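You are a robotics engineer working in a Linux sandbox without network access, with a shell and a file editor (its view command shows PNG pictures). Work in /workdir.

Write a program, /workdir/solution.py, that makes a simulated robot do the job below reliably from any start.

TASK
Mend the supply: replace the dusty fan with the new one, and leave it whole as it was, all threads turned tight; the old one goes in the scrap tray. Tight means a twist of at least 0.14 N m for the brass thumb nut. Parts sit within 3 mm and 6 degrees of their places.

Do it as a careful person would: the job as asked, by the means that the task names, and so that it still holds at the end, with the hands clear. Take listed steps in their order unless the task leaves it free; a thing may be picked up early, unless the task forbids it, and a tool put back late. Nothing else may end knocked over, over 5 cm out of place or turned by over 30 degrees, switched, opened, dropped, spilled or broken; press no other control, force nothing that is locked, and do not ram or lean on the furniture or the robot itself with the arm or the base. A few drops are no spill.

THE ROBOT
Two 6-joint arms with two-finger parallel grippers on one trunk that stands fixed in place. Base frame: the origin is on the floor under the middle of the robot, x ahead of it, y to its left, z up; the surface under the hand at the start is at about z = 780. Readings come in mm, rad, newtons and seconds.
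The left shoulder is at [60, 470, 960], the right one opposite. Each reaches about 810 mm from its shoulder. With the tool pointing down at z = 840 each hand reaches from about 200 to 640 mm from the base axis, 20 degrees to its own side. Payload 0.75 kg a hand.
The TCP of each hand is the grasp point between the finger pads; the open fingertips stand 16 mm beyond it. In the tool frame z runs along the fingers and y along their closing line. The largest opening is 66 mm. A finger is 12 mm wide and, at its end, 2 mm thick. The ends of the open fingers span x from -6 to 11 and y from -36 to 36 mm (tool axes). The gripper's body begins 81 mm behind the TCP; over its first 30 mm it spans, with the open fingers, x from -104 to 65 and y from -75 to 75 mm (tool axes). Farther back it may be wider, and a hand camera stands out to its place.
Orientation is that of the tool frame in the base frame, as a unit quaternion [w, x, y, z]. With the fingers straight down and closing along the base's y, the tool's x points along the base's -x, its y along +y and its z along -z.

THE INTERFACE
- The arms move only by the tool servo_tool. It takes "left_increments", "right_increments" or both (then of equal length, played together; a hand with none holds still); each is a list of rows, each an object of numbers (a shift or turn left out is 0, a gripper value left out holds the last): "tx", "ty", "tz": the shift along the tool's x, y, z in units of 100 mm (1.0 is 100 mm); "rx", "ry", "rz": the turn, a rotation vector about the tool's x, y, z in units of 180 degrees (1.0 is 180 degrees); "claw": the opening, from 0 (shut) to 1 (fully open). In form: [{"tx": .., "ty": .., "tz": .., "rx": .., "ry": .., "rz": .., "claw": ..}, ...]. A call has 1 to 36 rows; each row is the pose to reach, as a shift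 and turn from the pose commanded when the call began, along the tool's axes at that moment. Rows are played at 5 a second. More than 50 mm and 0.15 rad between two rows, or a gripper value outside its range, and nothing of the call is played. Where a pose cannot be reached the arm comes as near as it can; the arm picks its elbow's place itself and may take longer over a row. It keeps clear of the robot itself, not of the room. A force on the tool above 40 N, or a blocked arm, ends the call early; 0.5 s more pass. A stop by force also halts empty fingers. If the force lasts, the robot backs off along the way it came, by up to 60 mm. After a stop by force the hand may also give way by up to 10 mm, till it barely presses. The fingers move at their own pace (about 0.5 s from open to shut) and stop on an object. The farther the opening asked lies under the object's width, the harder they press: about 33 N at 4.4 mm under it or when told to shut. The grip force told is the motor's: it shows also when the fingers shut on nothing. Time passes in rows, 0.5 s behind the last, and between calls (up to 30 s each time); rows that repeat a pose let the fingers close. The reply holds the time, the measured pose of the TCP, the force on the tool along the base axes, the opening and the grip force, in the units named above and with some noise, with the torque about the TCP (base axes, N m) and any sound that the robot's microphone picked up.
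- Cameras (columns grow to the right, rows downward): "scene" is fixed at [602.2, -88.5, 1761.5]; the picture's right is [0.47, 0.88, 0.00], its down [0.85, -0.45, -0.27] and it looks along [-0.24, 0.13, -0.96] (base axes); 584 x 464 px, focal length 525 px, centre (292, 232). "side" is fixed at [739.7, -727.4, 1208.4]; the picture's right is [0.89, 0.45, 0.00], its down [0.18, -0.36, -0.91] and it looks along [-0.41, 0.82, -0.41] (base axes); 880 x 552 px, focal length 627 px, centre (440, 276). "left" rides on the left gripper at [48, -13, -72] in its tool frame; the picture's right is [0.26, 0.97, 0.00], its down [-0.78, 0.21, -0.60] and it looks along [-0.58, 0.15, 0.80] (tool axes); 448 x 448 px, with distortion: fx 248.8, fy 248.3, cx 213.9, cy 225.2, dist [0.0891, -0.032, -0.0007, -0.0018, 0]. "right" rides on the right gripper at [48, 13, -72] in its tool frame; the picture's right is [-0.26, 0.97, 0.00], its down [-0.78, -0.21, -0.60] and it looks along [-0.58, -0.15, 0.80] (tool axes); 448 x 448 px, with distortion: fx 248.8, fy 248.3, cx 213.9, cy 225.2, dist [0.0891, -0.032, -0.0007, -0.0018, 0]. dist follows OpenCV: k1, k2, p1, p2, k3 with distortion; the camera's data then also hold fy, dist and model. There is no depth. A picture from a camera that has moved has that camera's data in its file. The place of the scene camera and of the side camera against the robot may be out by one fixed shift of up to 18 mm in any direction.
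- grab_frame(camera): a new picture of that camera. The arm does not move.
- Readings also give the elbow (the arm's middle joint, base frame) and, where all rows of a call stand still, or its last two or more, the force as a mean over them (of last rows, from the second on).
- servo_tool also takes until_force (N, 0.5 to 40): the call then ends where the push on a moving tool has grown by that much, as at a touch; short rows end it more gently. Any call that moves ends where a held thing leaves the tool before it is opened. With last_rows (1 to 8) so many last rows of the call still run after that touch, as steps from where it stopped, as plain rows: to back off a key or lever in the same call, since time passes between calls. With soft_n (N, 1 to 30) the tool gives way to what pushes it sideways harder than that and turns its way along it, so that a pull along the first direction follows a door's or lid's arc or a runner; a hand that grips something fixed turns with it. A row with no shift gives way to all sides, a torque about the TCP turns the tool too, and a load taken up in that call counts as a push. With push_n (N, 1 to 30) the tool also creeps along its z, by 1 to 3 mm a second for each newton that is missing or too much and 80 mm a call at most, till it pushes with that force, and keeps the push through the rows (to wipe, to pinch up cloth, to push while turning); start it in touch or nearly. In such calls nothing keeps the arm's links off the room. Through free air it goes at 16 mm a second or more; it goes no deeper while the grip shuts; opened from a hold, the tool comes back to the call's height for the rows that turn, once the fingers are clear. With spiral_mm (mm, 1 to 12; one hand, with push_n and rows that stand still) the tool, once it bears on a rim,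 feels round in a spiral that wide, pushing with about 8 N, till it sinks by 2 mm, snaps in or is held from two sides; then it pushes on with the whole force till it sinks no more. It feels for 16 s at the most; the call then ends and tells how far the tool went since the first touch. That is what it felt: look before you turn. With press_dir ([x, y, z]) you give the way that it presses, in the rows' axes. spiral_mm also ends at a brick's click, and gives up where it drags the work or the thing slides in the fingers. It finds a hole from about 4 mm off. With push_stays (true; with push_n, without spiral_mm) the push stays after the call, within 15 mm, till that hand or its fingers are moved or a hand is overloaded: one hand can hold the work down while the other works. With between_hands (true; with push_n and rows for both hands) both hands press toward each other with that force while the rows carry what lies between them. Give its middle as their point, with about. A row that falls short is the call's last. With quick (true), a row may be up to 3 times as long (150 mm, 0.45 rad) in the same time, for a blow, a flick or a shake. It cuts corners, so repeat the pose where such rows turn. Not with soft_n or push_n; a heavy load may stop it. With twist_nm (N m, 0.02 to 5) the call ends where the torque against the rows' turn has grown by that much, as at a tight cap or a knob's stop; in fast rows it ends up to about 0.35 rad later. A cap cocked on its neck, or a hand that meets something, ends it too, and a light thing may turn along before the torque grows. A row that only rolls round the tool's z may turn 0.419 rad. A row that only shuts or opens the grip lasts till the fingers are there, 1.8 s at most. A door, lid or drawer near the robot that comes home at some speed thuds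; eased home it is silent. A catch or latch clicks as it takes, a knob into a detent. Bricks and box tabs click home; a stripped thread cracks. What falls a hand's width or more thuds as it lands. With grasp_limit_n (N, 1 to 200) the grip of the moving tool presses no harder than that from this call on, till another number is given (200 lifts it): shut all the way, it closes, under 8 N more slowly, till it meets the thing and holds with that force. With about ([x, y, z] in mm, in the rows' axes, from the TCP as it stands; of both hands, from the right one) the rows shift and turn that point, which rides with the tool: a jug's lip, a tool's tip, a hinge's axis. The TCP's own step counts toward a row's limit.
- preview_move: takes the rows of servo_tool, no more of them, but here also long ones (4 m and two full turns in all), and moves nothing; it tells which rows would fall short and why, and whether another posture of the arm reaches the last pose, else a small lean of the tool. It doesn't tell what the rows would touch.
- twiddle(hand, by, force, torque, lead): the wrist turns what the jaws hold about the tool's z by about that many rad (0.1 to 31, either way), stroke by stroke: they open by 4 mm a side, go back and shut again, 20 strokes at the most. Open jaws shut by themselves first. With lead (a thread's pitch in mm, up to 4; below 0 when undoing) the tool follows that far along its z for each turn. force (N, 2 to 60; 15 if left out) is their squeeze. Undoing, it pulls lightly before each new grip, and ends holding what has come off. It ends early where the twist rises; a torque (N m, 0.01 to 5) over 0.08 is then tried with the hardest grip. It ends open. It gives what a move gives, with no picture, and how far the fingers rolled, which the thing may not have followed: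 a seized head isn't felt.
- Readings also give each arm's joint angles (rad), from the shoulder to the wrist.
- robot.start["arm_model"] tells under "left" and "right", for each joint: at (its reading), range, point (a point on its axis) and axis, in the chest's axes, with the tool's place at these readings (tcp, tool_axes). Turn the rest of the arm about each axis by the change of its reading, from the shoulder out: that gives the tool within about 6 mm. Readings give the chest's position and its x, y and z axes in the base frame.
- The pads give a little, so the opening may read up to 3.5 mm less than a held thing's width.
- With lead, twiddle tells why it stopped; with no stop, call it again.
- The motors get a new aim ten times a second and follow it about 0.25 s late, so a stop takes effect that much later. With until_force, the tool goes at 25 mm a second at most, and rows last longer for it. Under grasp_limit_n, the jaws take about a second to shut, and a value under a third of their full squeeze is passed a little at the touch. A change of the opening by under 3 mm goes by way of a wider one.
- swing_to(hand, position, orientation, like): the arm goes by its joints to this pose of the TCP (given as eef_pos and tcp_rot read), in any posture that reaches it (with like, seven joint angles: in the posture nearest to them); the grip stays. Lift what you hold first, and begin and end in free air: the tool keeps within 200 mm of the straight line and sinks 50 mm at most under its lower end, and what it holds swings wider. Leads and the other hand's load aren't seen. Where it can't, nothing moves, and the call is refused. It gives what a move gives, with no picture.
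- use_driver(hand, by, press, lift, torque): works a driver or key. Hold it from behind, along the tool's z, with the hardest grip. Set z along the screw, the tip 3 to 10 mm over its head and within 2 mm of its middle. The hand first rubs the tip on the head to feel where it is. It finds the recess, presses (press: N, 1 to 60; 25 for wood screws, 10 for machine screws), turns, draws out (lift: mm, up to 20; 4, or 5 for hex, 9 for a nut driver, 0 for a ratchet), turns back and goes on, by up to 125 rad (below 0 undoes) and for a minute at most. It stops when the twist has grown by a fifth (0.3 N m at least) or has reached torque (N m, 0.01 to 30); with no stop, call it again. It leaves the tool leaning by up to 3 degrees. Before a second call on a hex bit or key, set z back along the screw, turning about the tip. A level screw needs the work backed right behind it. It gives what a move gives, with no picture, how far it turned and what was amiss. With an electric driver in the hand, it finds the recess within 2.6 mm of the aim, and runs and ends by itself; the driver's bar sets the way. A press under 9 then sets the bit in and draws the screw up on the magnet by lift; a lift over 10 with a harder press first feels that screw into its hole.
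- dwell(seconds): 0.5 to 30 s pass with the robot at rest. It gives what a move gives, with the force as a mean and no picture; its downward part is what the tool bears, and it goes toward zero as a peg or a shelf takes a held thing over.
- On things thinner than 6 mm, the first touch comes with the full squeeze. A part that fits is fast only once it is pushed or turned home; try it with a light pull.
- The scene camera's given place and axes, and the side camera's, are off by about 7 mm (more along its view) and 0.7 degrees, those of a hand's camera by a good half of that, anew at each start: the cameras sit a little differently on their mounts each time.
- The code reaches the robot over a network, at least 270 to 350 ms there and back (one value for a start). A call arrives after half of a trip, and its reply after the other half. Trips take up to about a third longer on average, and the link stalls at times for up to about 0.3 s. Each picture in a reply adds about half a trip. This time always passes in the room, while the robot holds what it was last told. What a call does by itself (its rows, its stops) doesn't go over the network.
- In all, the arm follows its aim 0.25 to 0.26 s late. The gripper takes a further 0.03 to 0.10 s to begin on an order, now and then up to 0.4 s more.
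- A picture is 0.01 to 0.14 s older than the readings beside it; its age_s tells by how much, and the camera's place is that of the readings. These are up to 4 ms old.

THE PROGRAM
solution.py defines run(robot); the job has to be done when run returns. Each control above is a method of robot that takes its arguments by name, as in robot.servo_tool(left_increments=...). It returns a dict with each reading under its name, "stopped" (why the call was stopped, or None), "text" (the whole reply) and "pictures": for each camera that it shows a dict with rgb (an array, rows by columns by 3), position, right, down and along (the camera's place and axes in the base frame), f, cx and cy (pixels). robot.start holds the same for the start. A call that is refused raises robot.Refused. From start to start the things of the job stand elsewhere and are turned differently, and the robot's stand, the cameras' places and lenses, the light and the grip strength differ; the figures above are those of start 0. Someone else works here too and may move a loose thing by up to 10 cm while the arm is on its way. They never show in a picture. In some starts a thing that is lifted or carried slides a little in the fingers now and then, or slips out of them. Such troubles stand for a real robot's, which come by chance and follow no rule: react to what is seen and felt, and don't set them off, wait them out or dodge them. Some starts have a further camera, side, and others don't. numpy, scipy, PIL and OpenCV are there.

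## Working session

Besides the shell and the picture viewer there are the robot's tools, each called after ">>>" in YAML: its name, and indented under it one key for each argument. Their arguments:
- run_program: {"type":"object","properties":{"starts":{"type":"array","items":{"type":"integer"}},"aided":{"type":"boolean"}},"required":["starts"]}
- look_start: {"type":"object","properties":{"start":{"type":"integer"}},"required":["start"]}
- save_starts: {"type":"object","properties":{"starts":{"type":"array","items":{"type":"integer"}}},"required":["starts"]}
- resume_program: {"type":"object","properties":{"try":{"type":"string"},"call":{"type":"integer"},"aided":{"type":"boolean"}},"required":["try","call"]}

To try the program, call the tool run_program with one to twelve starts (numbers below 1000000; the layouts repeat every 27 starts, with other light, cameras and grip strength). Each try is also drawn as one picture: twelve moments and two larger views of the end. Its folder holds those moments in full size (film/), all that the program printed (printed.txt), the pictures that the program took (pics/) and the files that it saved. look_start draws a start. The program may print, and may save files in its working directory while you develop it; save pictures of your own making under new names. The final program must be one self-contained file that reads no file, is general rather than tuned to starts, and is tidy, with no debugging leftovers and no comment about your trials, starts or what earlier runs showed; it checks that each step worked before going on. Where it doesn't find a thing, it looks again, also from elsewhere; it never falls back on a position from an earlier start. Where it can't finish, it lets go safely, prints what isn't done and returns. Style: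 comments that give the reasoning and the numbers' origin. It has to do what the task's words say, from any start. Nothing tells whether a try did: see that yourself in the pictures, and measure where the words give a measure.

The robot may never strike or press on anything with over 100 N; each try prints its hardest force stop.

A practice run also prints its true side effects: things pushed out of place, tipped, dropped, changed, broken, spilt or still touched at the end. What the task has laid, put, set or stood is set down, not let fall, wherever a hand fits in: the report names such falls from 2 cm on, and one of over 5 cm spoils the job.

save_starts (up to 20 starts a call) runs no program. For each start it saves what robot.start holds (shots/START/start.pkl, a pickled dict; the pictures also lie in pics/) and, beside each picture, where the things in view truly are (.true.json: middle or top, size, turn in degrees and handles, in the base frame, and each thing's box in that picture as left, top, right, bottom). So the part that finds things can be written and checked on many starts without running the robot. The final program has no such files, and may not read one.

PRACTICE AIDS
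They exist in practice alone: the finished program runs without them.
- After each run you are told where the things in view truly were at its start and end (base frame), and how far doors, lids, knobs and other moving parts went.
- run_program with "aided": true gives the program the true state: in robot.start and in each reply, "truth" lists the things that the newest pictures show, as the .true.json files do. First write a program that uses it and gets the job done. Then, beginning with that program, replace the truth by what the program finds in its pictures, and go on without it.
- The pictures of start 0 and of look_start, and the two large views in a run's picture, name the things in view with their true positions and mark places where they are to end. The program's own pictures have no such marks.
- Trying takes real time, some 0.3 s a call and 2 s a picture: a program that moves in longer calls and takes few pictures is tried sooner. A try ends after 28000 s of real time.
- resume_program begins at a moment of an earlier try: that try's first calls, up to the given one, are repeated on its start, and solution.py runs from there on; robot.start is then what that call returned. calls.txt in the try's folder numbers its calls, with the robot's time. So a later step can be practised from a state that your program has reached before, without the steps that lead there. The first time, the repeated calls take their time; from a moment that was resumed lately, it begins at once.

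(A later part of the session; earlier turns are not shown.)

```bash
cd /workdir && ls && wc -l src/*.py && cat build.sh lint.sh
```

```text
__pycache__
build.sh
dev.py
e1.py
e2.py
e3.py
ed.py
errs.pkl
exp
labels.pkl
lags.npy
lidA.pkl
lidB.pkl
lint.sh
mont.py
nutcases.pkl
oldfan.pkl
pics
refit.pkl
refit2.pkl
runs
shots
solution.py
src
start0
t1.py
t10.py
t11.py
t12.py
t13.py
t14.py
t15.py
t16.py
t17.py
t18.py
t19.py
t2.py
t20.py
t21.py
t22.py
t23.py
t24.py
t25.py
t26.py
t27.py
t28.py
t29.py
t3.py
t30.py
t31.py
t32.py
t33.py
t34.py
t4.py
t40.py
t41.py
t42.py
t43.py
t44.py
t45.py
t46.py
t46b.py
t47.py
t48.py
t49.py
t5.py
t50.py
t51.py
t52.py
t53.py
t54.py
t55.py
t56.py
t57.py
t58.py
t59.py
t6.py
t60.py
t61.py
t62.py
t63.py
t64.py
t65.py
t66.py
t67.py
t68.py
t7.py
t8.py
t9.py
tab.py
tr.sh
truth.py
v
   75 src/a_head.py
  252 src/b_edges.py
  134 src/c_models.py
   72 src/d_kin.py
   54 src/d_parts.py
  346 src/e_arm.py
   92 src/f_lid.py
   93 src/g_scene.py
  153 src/h_bench.py
  236 src/i_hands.py
  462 src/j_job.py
    4 src/z_run.py
 1973 total
#!/bin/bash
# build.sh MAIN : library + main file -> solution.py
cat src/[a-y]*.py "$@" > solution.py; python3 -m py_compile solution.py
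#!/bin/bash
python3 - <<'P'
import ast,builtins,re
src=open('/workdir/solution.py').read(); t=ast.parse(src)
defs={n.name for n in ast.walk(t) if isinstance(n,(ast.FunctionDef,ast.ClassDef))}|{n.attr for n in ast.walk(t) if isinstance(n,ast.Attribute) and isinstance(n.ctx,ast.Store)}
used={(n.attr) for n in ast.walk(t) if isinstance(n,ast.Attribute) and isinstance(n.value,(ast.Name,ast.Attribute)) and (getattr(n.value,'id',None) or n.value.attr) in ('self','arm','worker','supply','bench','chain','kind','part')}
print('undefined attrs',used-defs)
names={n.id for n in ast.walk(t) if isinstance(n,ast.Name) and isinstance(n.ctx,ast.Load)}
stored={n.id for n in ast.walk(t) if isinstance(n,ast.Name) and isinstance(n.ctx,ast.Store)}|{a.arg for n in ast.walk(t) if isinstance(n,ast.arguments) for a in n.args+n.kwonlyargs+[x for x in (n.vararg,n.kwarg) if x]}|defs|set(dir(builtins))
print('undefined names',names-stored)
allused=names|{n.attr for n in ast.walk(t) if isinstance(n,ast.Attribute) and isinstance(n.ctx,ast.Load)}
top={n.id for s in t.body if isinstance(s,ast.Assign) for n in ast.walk(s) if isinstance(n,ast.Name) and isinstance(n.ctx,ast.Store)}
print('unused',(defs|top)-allused)
P
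```

```bash
cd /workdir && cat src/a_head.py src/b_edges.py src/c_models.py
```

```text
import collections
import itertools

import cv2
import numpy as np
from scipy.spatial.transform import Rotation


# ---------------------------------------------------------------------------------------------
# Rigid motions.  Poses are 4 x 4 matrices, lengths are in mm.
# ---------------------------------------------------------------------------------------------

def pose(R=None, p=(0, 0, 0)):
    T = np.eye(4)
    if R is not None:
        T[:3, :3] = R
    T[:3, 3] = p
    return T


def shift(x, y, z):
    return pose(None, (x, y, z))


def rot(vector):
    return cv2.Rodrigues(np.asarray(vector, float))[0]


def rotvec(R):
    return Rotation.from_matrix(R[:3, :3]).as_rotvec()


def flat(x, y, z, yaw):
    """Pose of a thing that lies level, turned by yaw (rad) about the vertical."""
    return pose(rot((0, 0, yaw)), (x, y, z))


def inv(T):
    return pose(T[:3, :3].T, -T[:3, :3].T @ T[:3, 3])


def apply(T, points):
    return np.asarray(points, float) @ T[:3, :3].T + T[:3, 3]


def small(T):
    """The six numbers (shift, rotation vector) of a pose."""
    return np.concatenate([T[:3, 3], rotvec(T)])


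def from_small(v):
    return pose(rot(v[3:]), v[:3])


def yaw_of(T):
    return np.arctan2(T[1, 0], T[0, 0])


def tilt_of(T):
    """Angle (degrees) between a pose's z and the z of the frame that it is given in."""
    return np.degrees(np.arccos(np.clip(T[2, 2], -1, 1)))


def wrap(angle, period=2 * np.pi):
    return (angle + period / 2) % period - period / 2


def norm(v):
    return float(np.linalg.norm(v))


def unit(v):
    v = np.asarray(v, float)
    return v / np.maximum(np.linalg.norm(v, axis=-1, keepdims=True), 1e-9)


# ---------------------------------------------------------------------------------------------
# Pictures, and fitting the known edges of a thing to them
# ---------------------------------------------------------------------------------------------

class View:
    """One picture with its lens, and the camera's pose as the robot gives it."""

    def __init__(self, picture):
        self.rgb = np.asarray(picture["rgb"], np.float32) / 255
        self.height, self.width = self.rgb.shape[:2]
        self.f = np.array([picture["f"], picture.get("fy") or picture["f"]], float)
        self.centre = np.array([picture["cx"], picture["cy"]], float) - 0.5
        dist = picture.get("dist")
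        self.dist = np.zeros(5) if dist is None else np.asarray(dist, float)
        u, _, vt = np.linalg.svd(np.stack([picture[k] for k in ("right", "down", "along")], 1))
        self.given = pose(u @ vt, picture["position"])

    def project(self, points):
        """Pixels of points given in the camera's frame; far outside for what cannot be seen."""
        z = points[..., 2]
        x, y = points[..., 0] / np.maximum(z, 1), points[..., 1] / np.maximum(z, 1)
        k1, k2, p1, p2, k3 = self.dist
        r2 = np.minimum(x * x + y * y, 2.2)     # the lens formula folds back beyond the picture
        gain = 1 + r2 * (k1 + r2 * (k2 + r2 * k3))
        return self.centre + self.f * np.stack([x * gain + 2 * p1 * x * y + p2 * (r2 + 2 * x * x),
                                                y * gain + 2 * p2 * x * y + p1 * (r2 + 2 * y * y)], -1)

    def inside(self, pixels, margin=1.0):
        return np.all((pixels >= margin) & (pixels <= [self.width - 1 - margin, self.height - 1 - margin]), -1)

    def sample(self, pixels, image=None):
        """Colours at an array of pixels whose last axis is (column, row)."""
        image = self.rgb if image is None else image
        grid = np.clip(pixels, -1e4, 1e4).astype(np.float32).reshape(pixels.shape[0], -1, 2)
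        values = cv2.remap(image, grid, None, cv2.INTER_LINEAR, borderMode=cv2.BORDER_REPLICATE)
        return values.reshape(pixels.shape[:-1] + image.shape[2:])

    def mask(self, solids):
        """The pixels covered by convex solids, each given by points in the camera's frame."""
        covered = np.zeros((self.height, self.width), np.uint8)
        for points in solids:
            hull = cv2.convexHull(np.clip(self.project(points), -3000, 3000).round().astype(np.int32))
            cv2.fillConvexPoly(covered, hull, 1)
        return covered


# How the colour changes across an edge, towards its normal, as weights of red, green and blue.
ANY = np.zeros(3)
LIGHTER = np.ones(3) / np.sqrt(3)
BLUER = unit([-1, 0, 1])
REDDER = unit([0.5, -1, 0])


class Edges:
    """Points on a thing's edges.  Each has the edge's direction, its normal, its contrast, and the
    mm by which the picture's edge may differ from it (rough)."""

    def __init__(self):
        self.points, self.along, self.across, self.contrast = (np.zeros((0, 3)) for _ in range(4))
        self.group, self.rough = np.zeros(0, "U8"), np.zeros(0)

    def add(self, group, points, along, across, contrast, rough=0.0):
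        for name, new in (("points", points), ("along", along), ("across", across), ("contrast", contrast)):
            setattr(self, name, np.vstack([getattr(self, name), np.broadcast_to(new, points.shape)]))
        self.group = np.append(self.group, [group] * len(points))
        self.rough = np.append(self.rough, np.broadcast_to(rough, len(points)))
        return self

    def line(self, group, a, b, across, contrast, step, rough=0.0):
        a, b = np.asarray(a, float), np.asarray(b, float)
        count = max(1, round(norm(b - a) / step))
        part = (np.arange(count)[:, None] + 0.5) / count
        return self.add(group, a + part * (b - a), unit(b - a), across, contrast, rough)

    def circle(self, group, centre, radius, contrast, count, rough=0.3):
        angle = (np.arange(count) + 0.5) * 2 * np.pi / count
        out = np.stack([np.cos(angle), np.sin(angle), 0 * angle], 1)
        return self.add(group, centre + radius * out, np.cross([0, 0, 1], out), out, contrast, rough)

    def rectangle(self, group, centre, half_x, half_y, contrast, step, corner):
        x, y = np.eye(3)[:2]
        for out, along, far, half in ((x, y, half_x, half_y), (y, x, half_y, half_x)):
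            for side in (-1, 1):
                middle = centre + side * far * out
                self.line(group, middle - (half - corner) * along, middle + (half - corner) * along,
                          side * out, contrast, step, 0.3)
        return self

    def where(self, keep):
        part = Edges()
        for name in vars(part):
            setattr(part, name, getattr(self, name)[keep])
        return part

    def joined(self, other, T, group):
        """These edges with those of another thing that lies at T."""
        R = T[:3, :3].T
        return self.where(slice(None)).add(group, apply(T, other.points), other.along @ R, other.across @ R,
                                           other.contrast, other.rough)

    def in_picture(self, view, T):
        """Pixels and unit normals in the picture, for the thing at T in the camera's frame."""
        points = apply(T, self.points)
        pixels = view.project(points)
        along = unit(view.project(points + 0.1 * self.along @ T[:3, :3].T) - pixels)
        across = view.project(points + 0.1 * self.across @ T[:3, :3].T) - pixels
        normals = along[:, ::-1] * [1, -1]
        return pixels, normals * np.where(np.sum(normals * across, 1) < 0, -1, 1)[:, None]

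    def visible(self, view, T, hidden=None):
        pixels = view.project(apply(T, self.points))
        keep = view.inside(pixels, 3)
        if hidden is not None:
            keep &= view.sample(pixels, hidden.astype(np.float32)) < 0.01
        return self.where(keep)


def edge_strength(view, edges, pixels, normals, offsets):
    """How well the picture shows each edge, at some offsets (px) along the edge's normal."""
    along = normals[:, ::-1] * [1, -1]
    grid = (pixels[:, None, None, None] + offsets[:, None, None, None] * normals[:, None, None, None]
            + np.array([-0.75, 0.75])[:, None, None] * normals[:, None, None, None]
            + np.array([-1.0, 0, 1])[:, None] * along[:, None, None, None])
    colours = view.sample(grid)
    step = colours[:, :, 1].mean(2) - colours[:, :, 0].mean(2)
    drift = colours[:, :, :, 2].mean(2) - colours[:, :, :, 0].mean(2)
    signed = np.einsum("nsc,nc->ns", step, edges.contrast)
    strength = np.where(edges.contrast.any(1)[:, None], signed, np.linalg.norm(step, axis=2))
    # An edge that runs across the expected one, such as the wood's grain, counts for less.
    return strength - 0.5 * np.linalg.norm(drift, axis=2), strength


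def match_edges(view, edges, T, reach, least=0.02):
    """For each point the best edge within reach (px): its pixel, the normal, and if there is one."""
    pixels, normals = edges.in_picture(view, T)
    reach = np.broadcast_to(reach, len(pixels))[:, None]
    most = int(2 * reach.max()) + 1
    offsets = np.arange(-most, most + 1) / 2
    quality, strength = edge_strength(view, edges, pixels, normals, offsets)
    before, middle, after = strength[:, :-2], strength[:, 1:-1], strength[:, 2:]
    peaks = (middle >= before) & (middle > after) & (quality[:, 1:-1] > least) & (np.abs(offsets[1:-1]) <= reach)
    score = np.where(peaks, quality[:, 1:-1] / (1 + (offsets[1:-1] / reach) ** 2), 0)
    best = score.argmax(1)
    a, b, c = (v[np.arange(len(best)), best] for v in (before, middle, after))
    offset = offsets[1:-1][best] + 0.25 * (a - c) / np.minimum(a - 2 * b + c, -1e-6)
    return pixels + offset[:, None] * normals, normals, score.max(1) > 0


class Fit:
    """A fitted pose in the camera's frame, with what speaks for it."""

    def __init__(self, T, edges, agrees, spread):
        self.T, self.edges, self.agrees, self.spread = T, edges, agrees, spread
        self.count = int(agrees.sum())

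    def marks(self):
        """For each group of edges that shows, the part of its points that lie on an edge in the picture."""
        groups = {group: self.agrees[self.edges.group == group] for group in np.unique(self.edges.group)}
        return {group: float(agrees.mean()) for group, agrees in groups.items() if len(agrees) >= 5}


def fit_edges(view, edges, T, sigma, hidden=None, reaches=(4, 3, 2, 1.5), prior=None):
    """Moves the pose T till the edges lie on those in the picture.

    sigma (six numbers, mm and degrees, in the thing's own axes) is how far the pose may be from
    the prior; it holds the directions that the visible edges leave open."""
    prior = T if prior is None else prior
    weight = 1 / (np.asarray(sigma, float) * [1, 1, 1, np.pi / 180, np.pi / 180, np.pi / 180]) ** 2
    nudges = [from_small(v) for v in np.eye(6) * 1e-4]
    information = np.diag(weight)
    for reach in reaches:
        seen = edges.visible(view, T, hidden)
        if len(seen.points) < 8:
            return Fit(T, seen, np.zeros(len(seen.points), bool), np.linalg.inv(information))
        rough = seen.rough * view.f[0] / np.maximum(apply(T, seen.points)[:, 2], 50)
        targets, normals, found = match_edges(view, seen, T, reach + rough)

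        def misses(candidate):
            return np.sum((view.project(apply(candidate, seen.points)) - targets) * normals, 1)

        for _ in range(4):
            miss = misses(T)
            slopes = np.stack([misses(T @ nudge) - miss for nudge in nudges], 1) / 1e-4
            # Neighbouring points share their errors, so each counts as good to 1 px at best.
            trust = found / (1 + (miss / (0.3 * reach + rough / 2)) ** 2) / (1 + 3 * rough ** 2)
            information = slopes.T @ (trust[:, None] * slopes) + np.diag(weight)
            T = T @ from_small(-np.linalg.solve(information,
                                                slopes.T @ (trust * miss) + weight * small(inv(prior) @ T)))
    return Fit(T, seen, found & (np.abs(misses(T)) < np.hypot(0.7, 1.4 * rough)), np.linalg.inv(information))


class Chart:
    """A picture redrawn on a plane, for a coarse search: there a thing keeps its shape as it moves."""

    def __init__(self, view, plane, half, hidden=None):
        self.plane, self.eye = plane, inv(plane)[:3, 3]
        self.step = 1.4 * norm(self.eye) / view.f[0]        # mm for a cell, a little over a pixel
        self.middle = int(half / self.step)
        x, y = np.meshgrid(*[np.arange(-self.middle, self.middle + 1) * self.step] * 2)
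        pixels = view.project(apply(plane, np.stack([x, y, 0 * x], -1)))
        self.rgb = view.sample(pixels, cv2.GaussianBlur(view.rgb, (0, 0), 0.7))
        self.seen = view.inside(pixels)
        if hidden is not None:
            self.seen &= view.sample(pixels, hidden.astype(np.float32)) < 0.01
        self.slopes = [cv2.Sobel(self.rgb, cv2.CV_32F, *d, scale=1 / 8) for d in ((1, 0), (0, 1))]
        self.votes = {}

    def cells(self, points):
        """Where points in the plane's frame appear in the chart (column, row)."""
        seen_at = self.eye + (points - self.eye) * (self.eye[2] / (self.eye[2] - points[..., 2:]))
        return seen_at[..., :2] / self.step + self.middle

    def votes_for(self, direction, contrast):
        """From 0 to 1 for each cell: is there an edge with this normal (in 16ths of a turn) near by?"""
        key = (direction, *contrast)
        if key not in self.votes:
            c, s = np.float32([np.cos(direction * np.pi / 8), np.sin(direction * np.pi / 8)])
            across = c * self.slopes[0] + s * self.slopes[1]
            along = np.linalg.norm(s * self.slopes[0] - c * self.slopes[1], axis=2)
            strength = across @ contrast.astype(np.float32) if contrast.any() else np.linalg.norm(across, axis=2)
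            votes = np.clip((strength - along) / (np.abs(strength) + 0.025), 0, 1) * self.seen
            self.votes[key] = (votes + cv2.dilate(votes, np.ones((3, 3)))) / 2
        return self.votes[key]

    def search(self, edges, poses, reach, count=1):
        """Slides the thing from each pose by up to reach (mm) in the plane; the best places first."""
        reach, found = int(reach / self.step), []
        for T in poses:
            local = inv(self.plane) @ T
            points = apply(local, edges.points)
            cells = self.cells(points)
            along, across = (self.cells(points + 0.1 * d @ local[:3, :3].T) - cells
                             for d in (edges.along, edges.across))
            normals = along[:, ::-1] * [1, -1]
            normals *= np.sign(np.sum(normals * across, 1))[:, None]
            directions = np.round(np.arctan2(normals[:, 1], normals[:, 0]) * 8 / np.pi).astype(int) % 16
            total = np.zeros((2 * reach + 1,) * 2, np.float32)
            for (u, v), direction, contrast in zip(cells.round().astype(int), directions, edges.contrast):
                if reach <= min(u, v) and max(u, v) <= 2 * self.middle - reach:
                    total += self.votes_for(direction, contrast)[v - reach:v + reach + 1, u - reach:u + reach + 1]
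            scale = self.step * (1 - points[:, 2].mean() / self.eye[2])
            for _ in range(count):
                v, u = np.unravel_index(total.argmax(), total.shape)
                found.append((total[v, u], self.plane @ shift((u - reach) * scale, (v - reach) * scale, 0) @ local))
                cv2.circle(total, (int(u), int(v)), 4, 0, -1)
        found.sort(key=lambda pair: -pair[0])
        distinct = []
        for _, T in found:
            if all(norm(T[:3, 3] - other[:3, 3]) > 4 * self.step for other in distinct):
                distinct.append(T)
        return distinct[:count]

# ---------------------------------------------------------------------------------------------
# The things' shapes
# ---------------------------------------------------------------------------------------------

FULL_GAP = 66.0
TABLE_Z = 780.0
LID_HEIGHT = 50.0
LID_HALF = (75.0, 43.0)
SEAT = np.array([25.0, 0.0, 0.0])
STUDS = np.array([[5.0, -20.0, 0.0], [45.0, 20.0, 0.0]])
STUD_HEIGHT = 35.0
HALF = 25.0
FAN_HEIGHT, GUARD_HEIGHT, NUT_HEIGHT = 20.0, 7.0, 14.0
NUT_RADIUS = 10.0
NUT_SEATED, NUT_FREE = 27.0, 31.0
TRAY_HALF, TRAY_HEIGHT, TRAY_FLOOR = (65.0, 55.0), 28.0, 4.0


def box(x0, x1, y0, y1, z0, z1):
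    return np.array([(x, y, z) for x in (x0, x1) for y in (y0, y1) for z in (z0, z1)], float)


def drum(centre, radius, z0, z1):
    angle = np.arange(12) * np.pi / 6
    return np.array([(radius * np.cos(a), radius * np.sin(a), z) for a in angle for z in (z0, z1)]) + centre


LID_TINT = unit([-0.2, 0.1, 1])


def lid_edges():
    """The lid's rim is rounded, and the light decides where its edge appears, to about 0.5 mm."""
    edges = Edges()
    for side, end in ((-1, "slot end"), (1, "fan end")):
        for x in np.arange(-66, -23, 6):
            edges.line("slot", (x + side * 1.2, -26, 0), (x + side * 1.2, 26, 0), (side, 0, 0), LIGHTER, 6.5)
            edges.line("marks", (x - 0.6, side * 28, 0), (x + 0.6, side * 28, 0), (0, side, 0), LIGHTER, 0.6, 0.1)
        for y in (-37, 37):
            edges.circle("marks", (side * 69, y, 0), 2.05, LIGHTER, 8, 0.5)
        edges.line("side", (-72, side * 42.15, -1.1), (72, side * 42.15, -1.1), (0, side, 0), -LID_TINT, 2.5, 0.6)
        edges.line(end, (side * 74.15, -40, -1.1), (side * 74.15, 40, -1.1), (side, 0, 0), -LID_TINT, 2.5, 0.45)
    return edges


LID = lid_edges()


def outline(eye, half, height, contrast, step, corner):
    """A box's outline against what lies behind it: its foot where a wall faces the eye, else its rim."""
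    rim, foot = (Edges().rectangle("outline", np.array([0, 0, z]), *half, contrast, step, corner) for z in (height, 0))
    facing = np.sum((eye - rim.points) * rim.across, 1) > 0
    return rim.where(~facing).joined(foot.where(facing), np.eye(4), "outline")


def frame_edges(edges, z, bore):
    """Adds what fans and guard share: a round opening and four corner holes in a top at this height."""
    for x in (-20, 20):
        for y in (-20, 20):
            edges.circle("holes", (x, y, z), 2.5, LIGHTER, 10)
    return edges.circle("holes", (0, 0, z), bore, LIGHTER, 56)


def fan_edges(eye, tint):
    edges = outline(eye, (24.85, 24.85), FAN_HEIGHT, -tint, 2.5, 1.5)
    edges.contrast[edges.points[:, 2] == 0] = ANY       # the walls fade to grey at their foot
    return frame_edges(edges, FAN_HEIGHT, 22.95).circle("label", (0, 0, FAN_HEIGHT - 0.5), 10.5, -LIGHTER, 28)


def guard_edges(eye):
    """Beyond an edge of the grille the eye sees either its wall, which is darker, or whatever lies
    under the guard.  Where it sees only a sliver of wall, the two edges run into each other."""
    edges = frame_edges(Edges(), GUARD_HEIGHT, 22.3)
    for radius in (11.5, 17.5):
        for side in (-1, 1):
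            edges.circle("grille", (0, 0, GUARD_HEIGHT - 0.3), radius + 0.7 * side, -side * LIGHTER, 32)
    edges = edges.where(np.abs(edges.points[:, :2]).min(1) > 2.0)
    for along, across in (np.eye(3)[[0, 1]], np.eye(3)[[1, 0]]):
        for far in (-20.3, -14.5, -8.5, 8.5, 14.5, 20.3):
            for side in (-1, 1):
                middle = far * along + 0.85 * side * across + (0, 0, GUARD_HEIGHT - 0.3)
                edges.add("grille", middle[None], along, side * across, -LIGHTER, 0.3)
    wall = -np.sum(unit(eye - edges.points) * edges.across, 1) * np.sign(edges.contrast[:, 0])
    edges.contrast[wall < 0.03] = ANY
    edges = edges.where((wall < 0.03) | (wall > 0.15))
    return edges.joined(outline(eye, (24.85, 24.85), GUARD_HEIGHT, ANY, 2.5, 1.5), np.eye(4), "outline")


def nut_edges(eye, held=False):
    """The outline of a thumb nut's head, and its hole, as seen from the point eye.  From nearly
    straight above, the wall is a mere sliver, and the top's rim is the outline all round."""
    edges = Edges().circle("outline", (0, 0, NUT_HEIGHT - 0.4), 9.7, ANY, 64, 0.45)
    if norm(eye[:2]) > 0.25 * eye[2]:
        near, low = unit([eye[0], eye[1], 0]), Edges().circle("outline", (0, 0, 4.0), 9.7, ANY, 64, 0.45)
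        edges = edges.where(edges.across @ near < 0.2).joined(low.where(low.across @ near > 0.3), np.eye(4), "outline")
    if held:        # light then comes through the hole, and it hardly shows
        return edges.circle("outline", (0, 0, NUT_HEIGHT), 2.1, ANY, 16, 0.5)
    return edges.circle("holes", (0, 0, NUT_HEIGHT), 2.1, LIGHTER, 24, 0.4)


def tray_edges(eye):
    return outline(eye, TRAY_HALF, TRAY_HEIGHT, -REDDER, 5, 10)


OPENING = Edges().circle("top", (0, 0, 0), 22.35, LIGHTER, 56)


def finger_edges(gap):
    """The three edges that outline each fingertip, in the tool's frame."""
    edges = Edges()
    for side in (-1, 1):
        def point(x, y, z):
            return np.array([x, side * (gap / 2 + y), z])
        edges.line("tip", point(7.3, 0.0, 15.4), point(-0.5, -0.15, 15.0), (0, 0, 1), LIGHTER, 0.8)
        edges.line("back", point(-2.17, 0.0, 12.95), point(-13.87, 3.2, -21.05), (-1, 0, 0), LIGHTER, 1.8)
        edges.line("front", point(8.74, 2.33, 13.2), point(14.79, 13.78, -14.8), (1, 0, 0), LIGHTER, 1.5)
    return edges


def finger_solids(gap):
    """Each finger as a convex solid, 1 mm too large, up to where it leaves the picture."""
    solids = []
    for side in (-1, 1):
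        tip = box(-2.5, 9.3, -1, 2.6, 16, 16)
        root = box(-23, 22.5, 4.5, 28, -45, -45)
        solids.append((np.vstack([tip, root]) + [0, gap / 2, 0]) * [1, side, 1])
    return solids


def nominal_mount(side):
    """The hand camera in the tool's frame: 50 mm off the axis, 15 degrees round it, 72 mm back."""
    turn = rot((0, 0, np.radians(15 if side == "right" else -15)))
    return pose(turn @ [[0, -0.8, -0.6], [1, 0, 0], [0, -0.6, 0.8]], turn @ [50, 0, -72])
```

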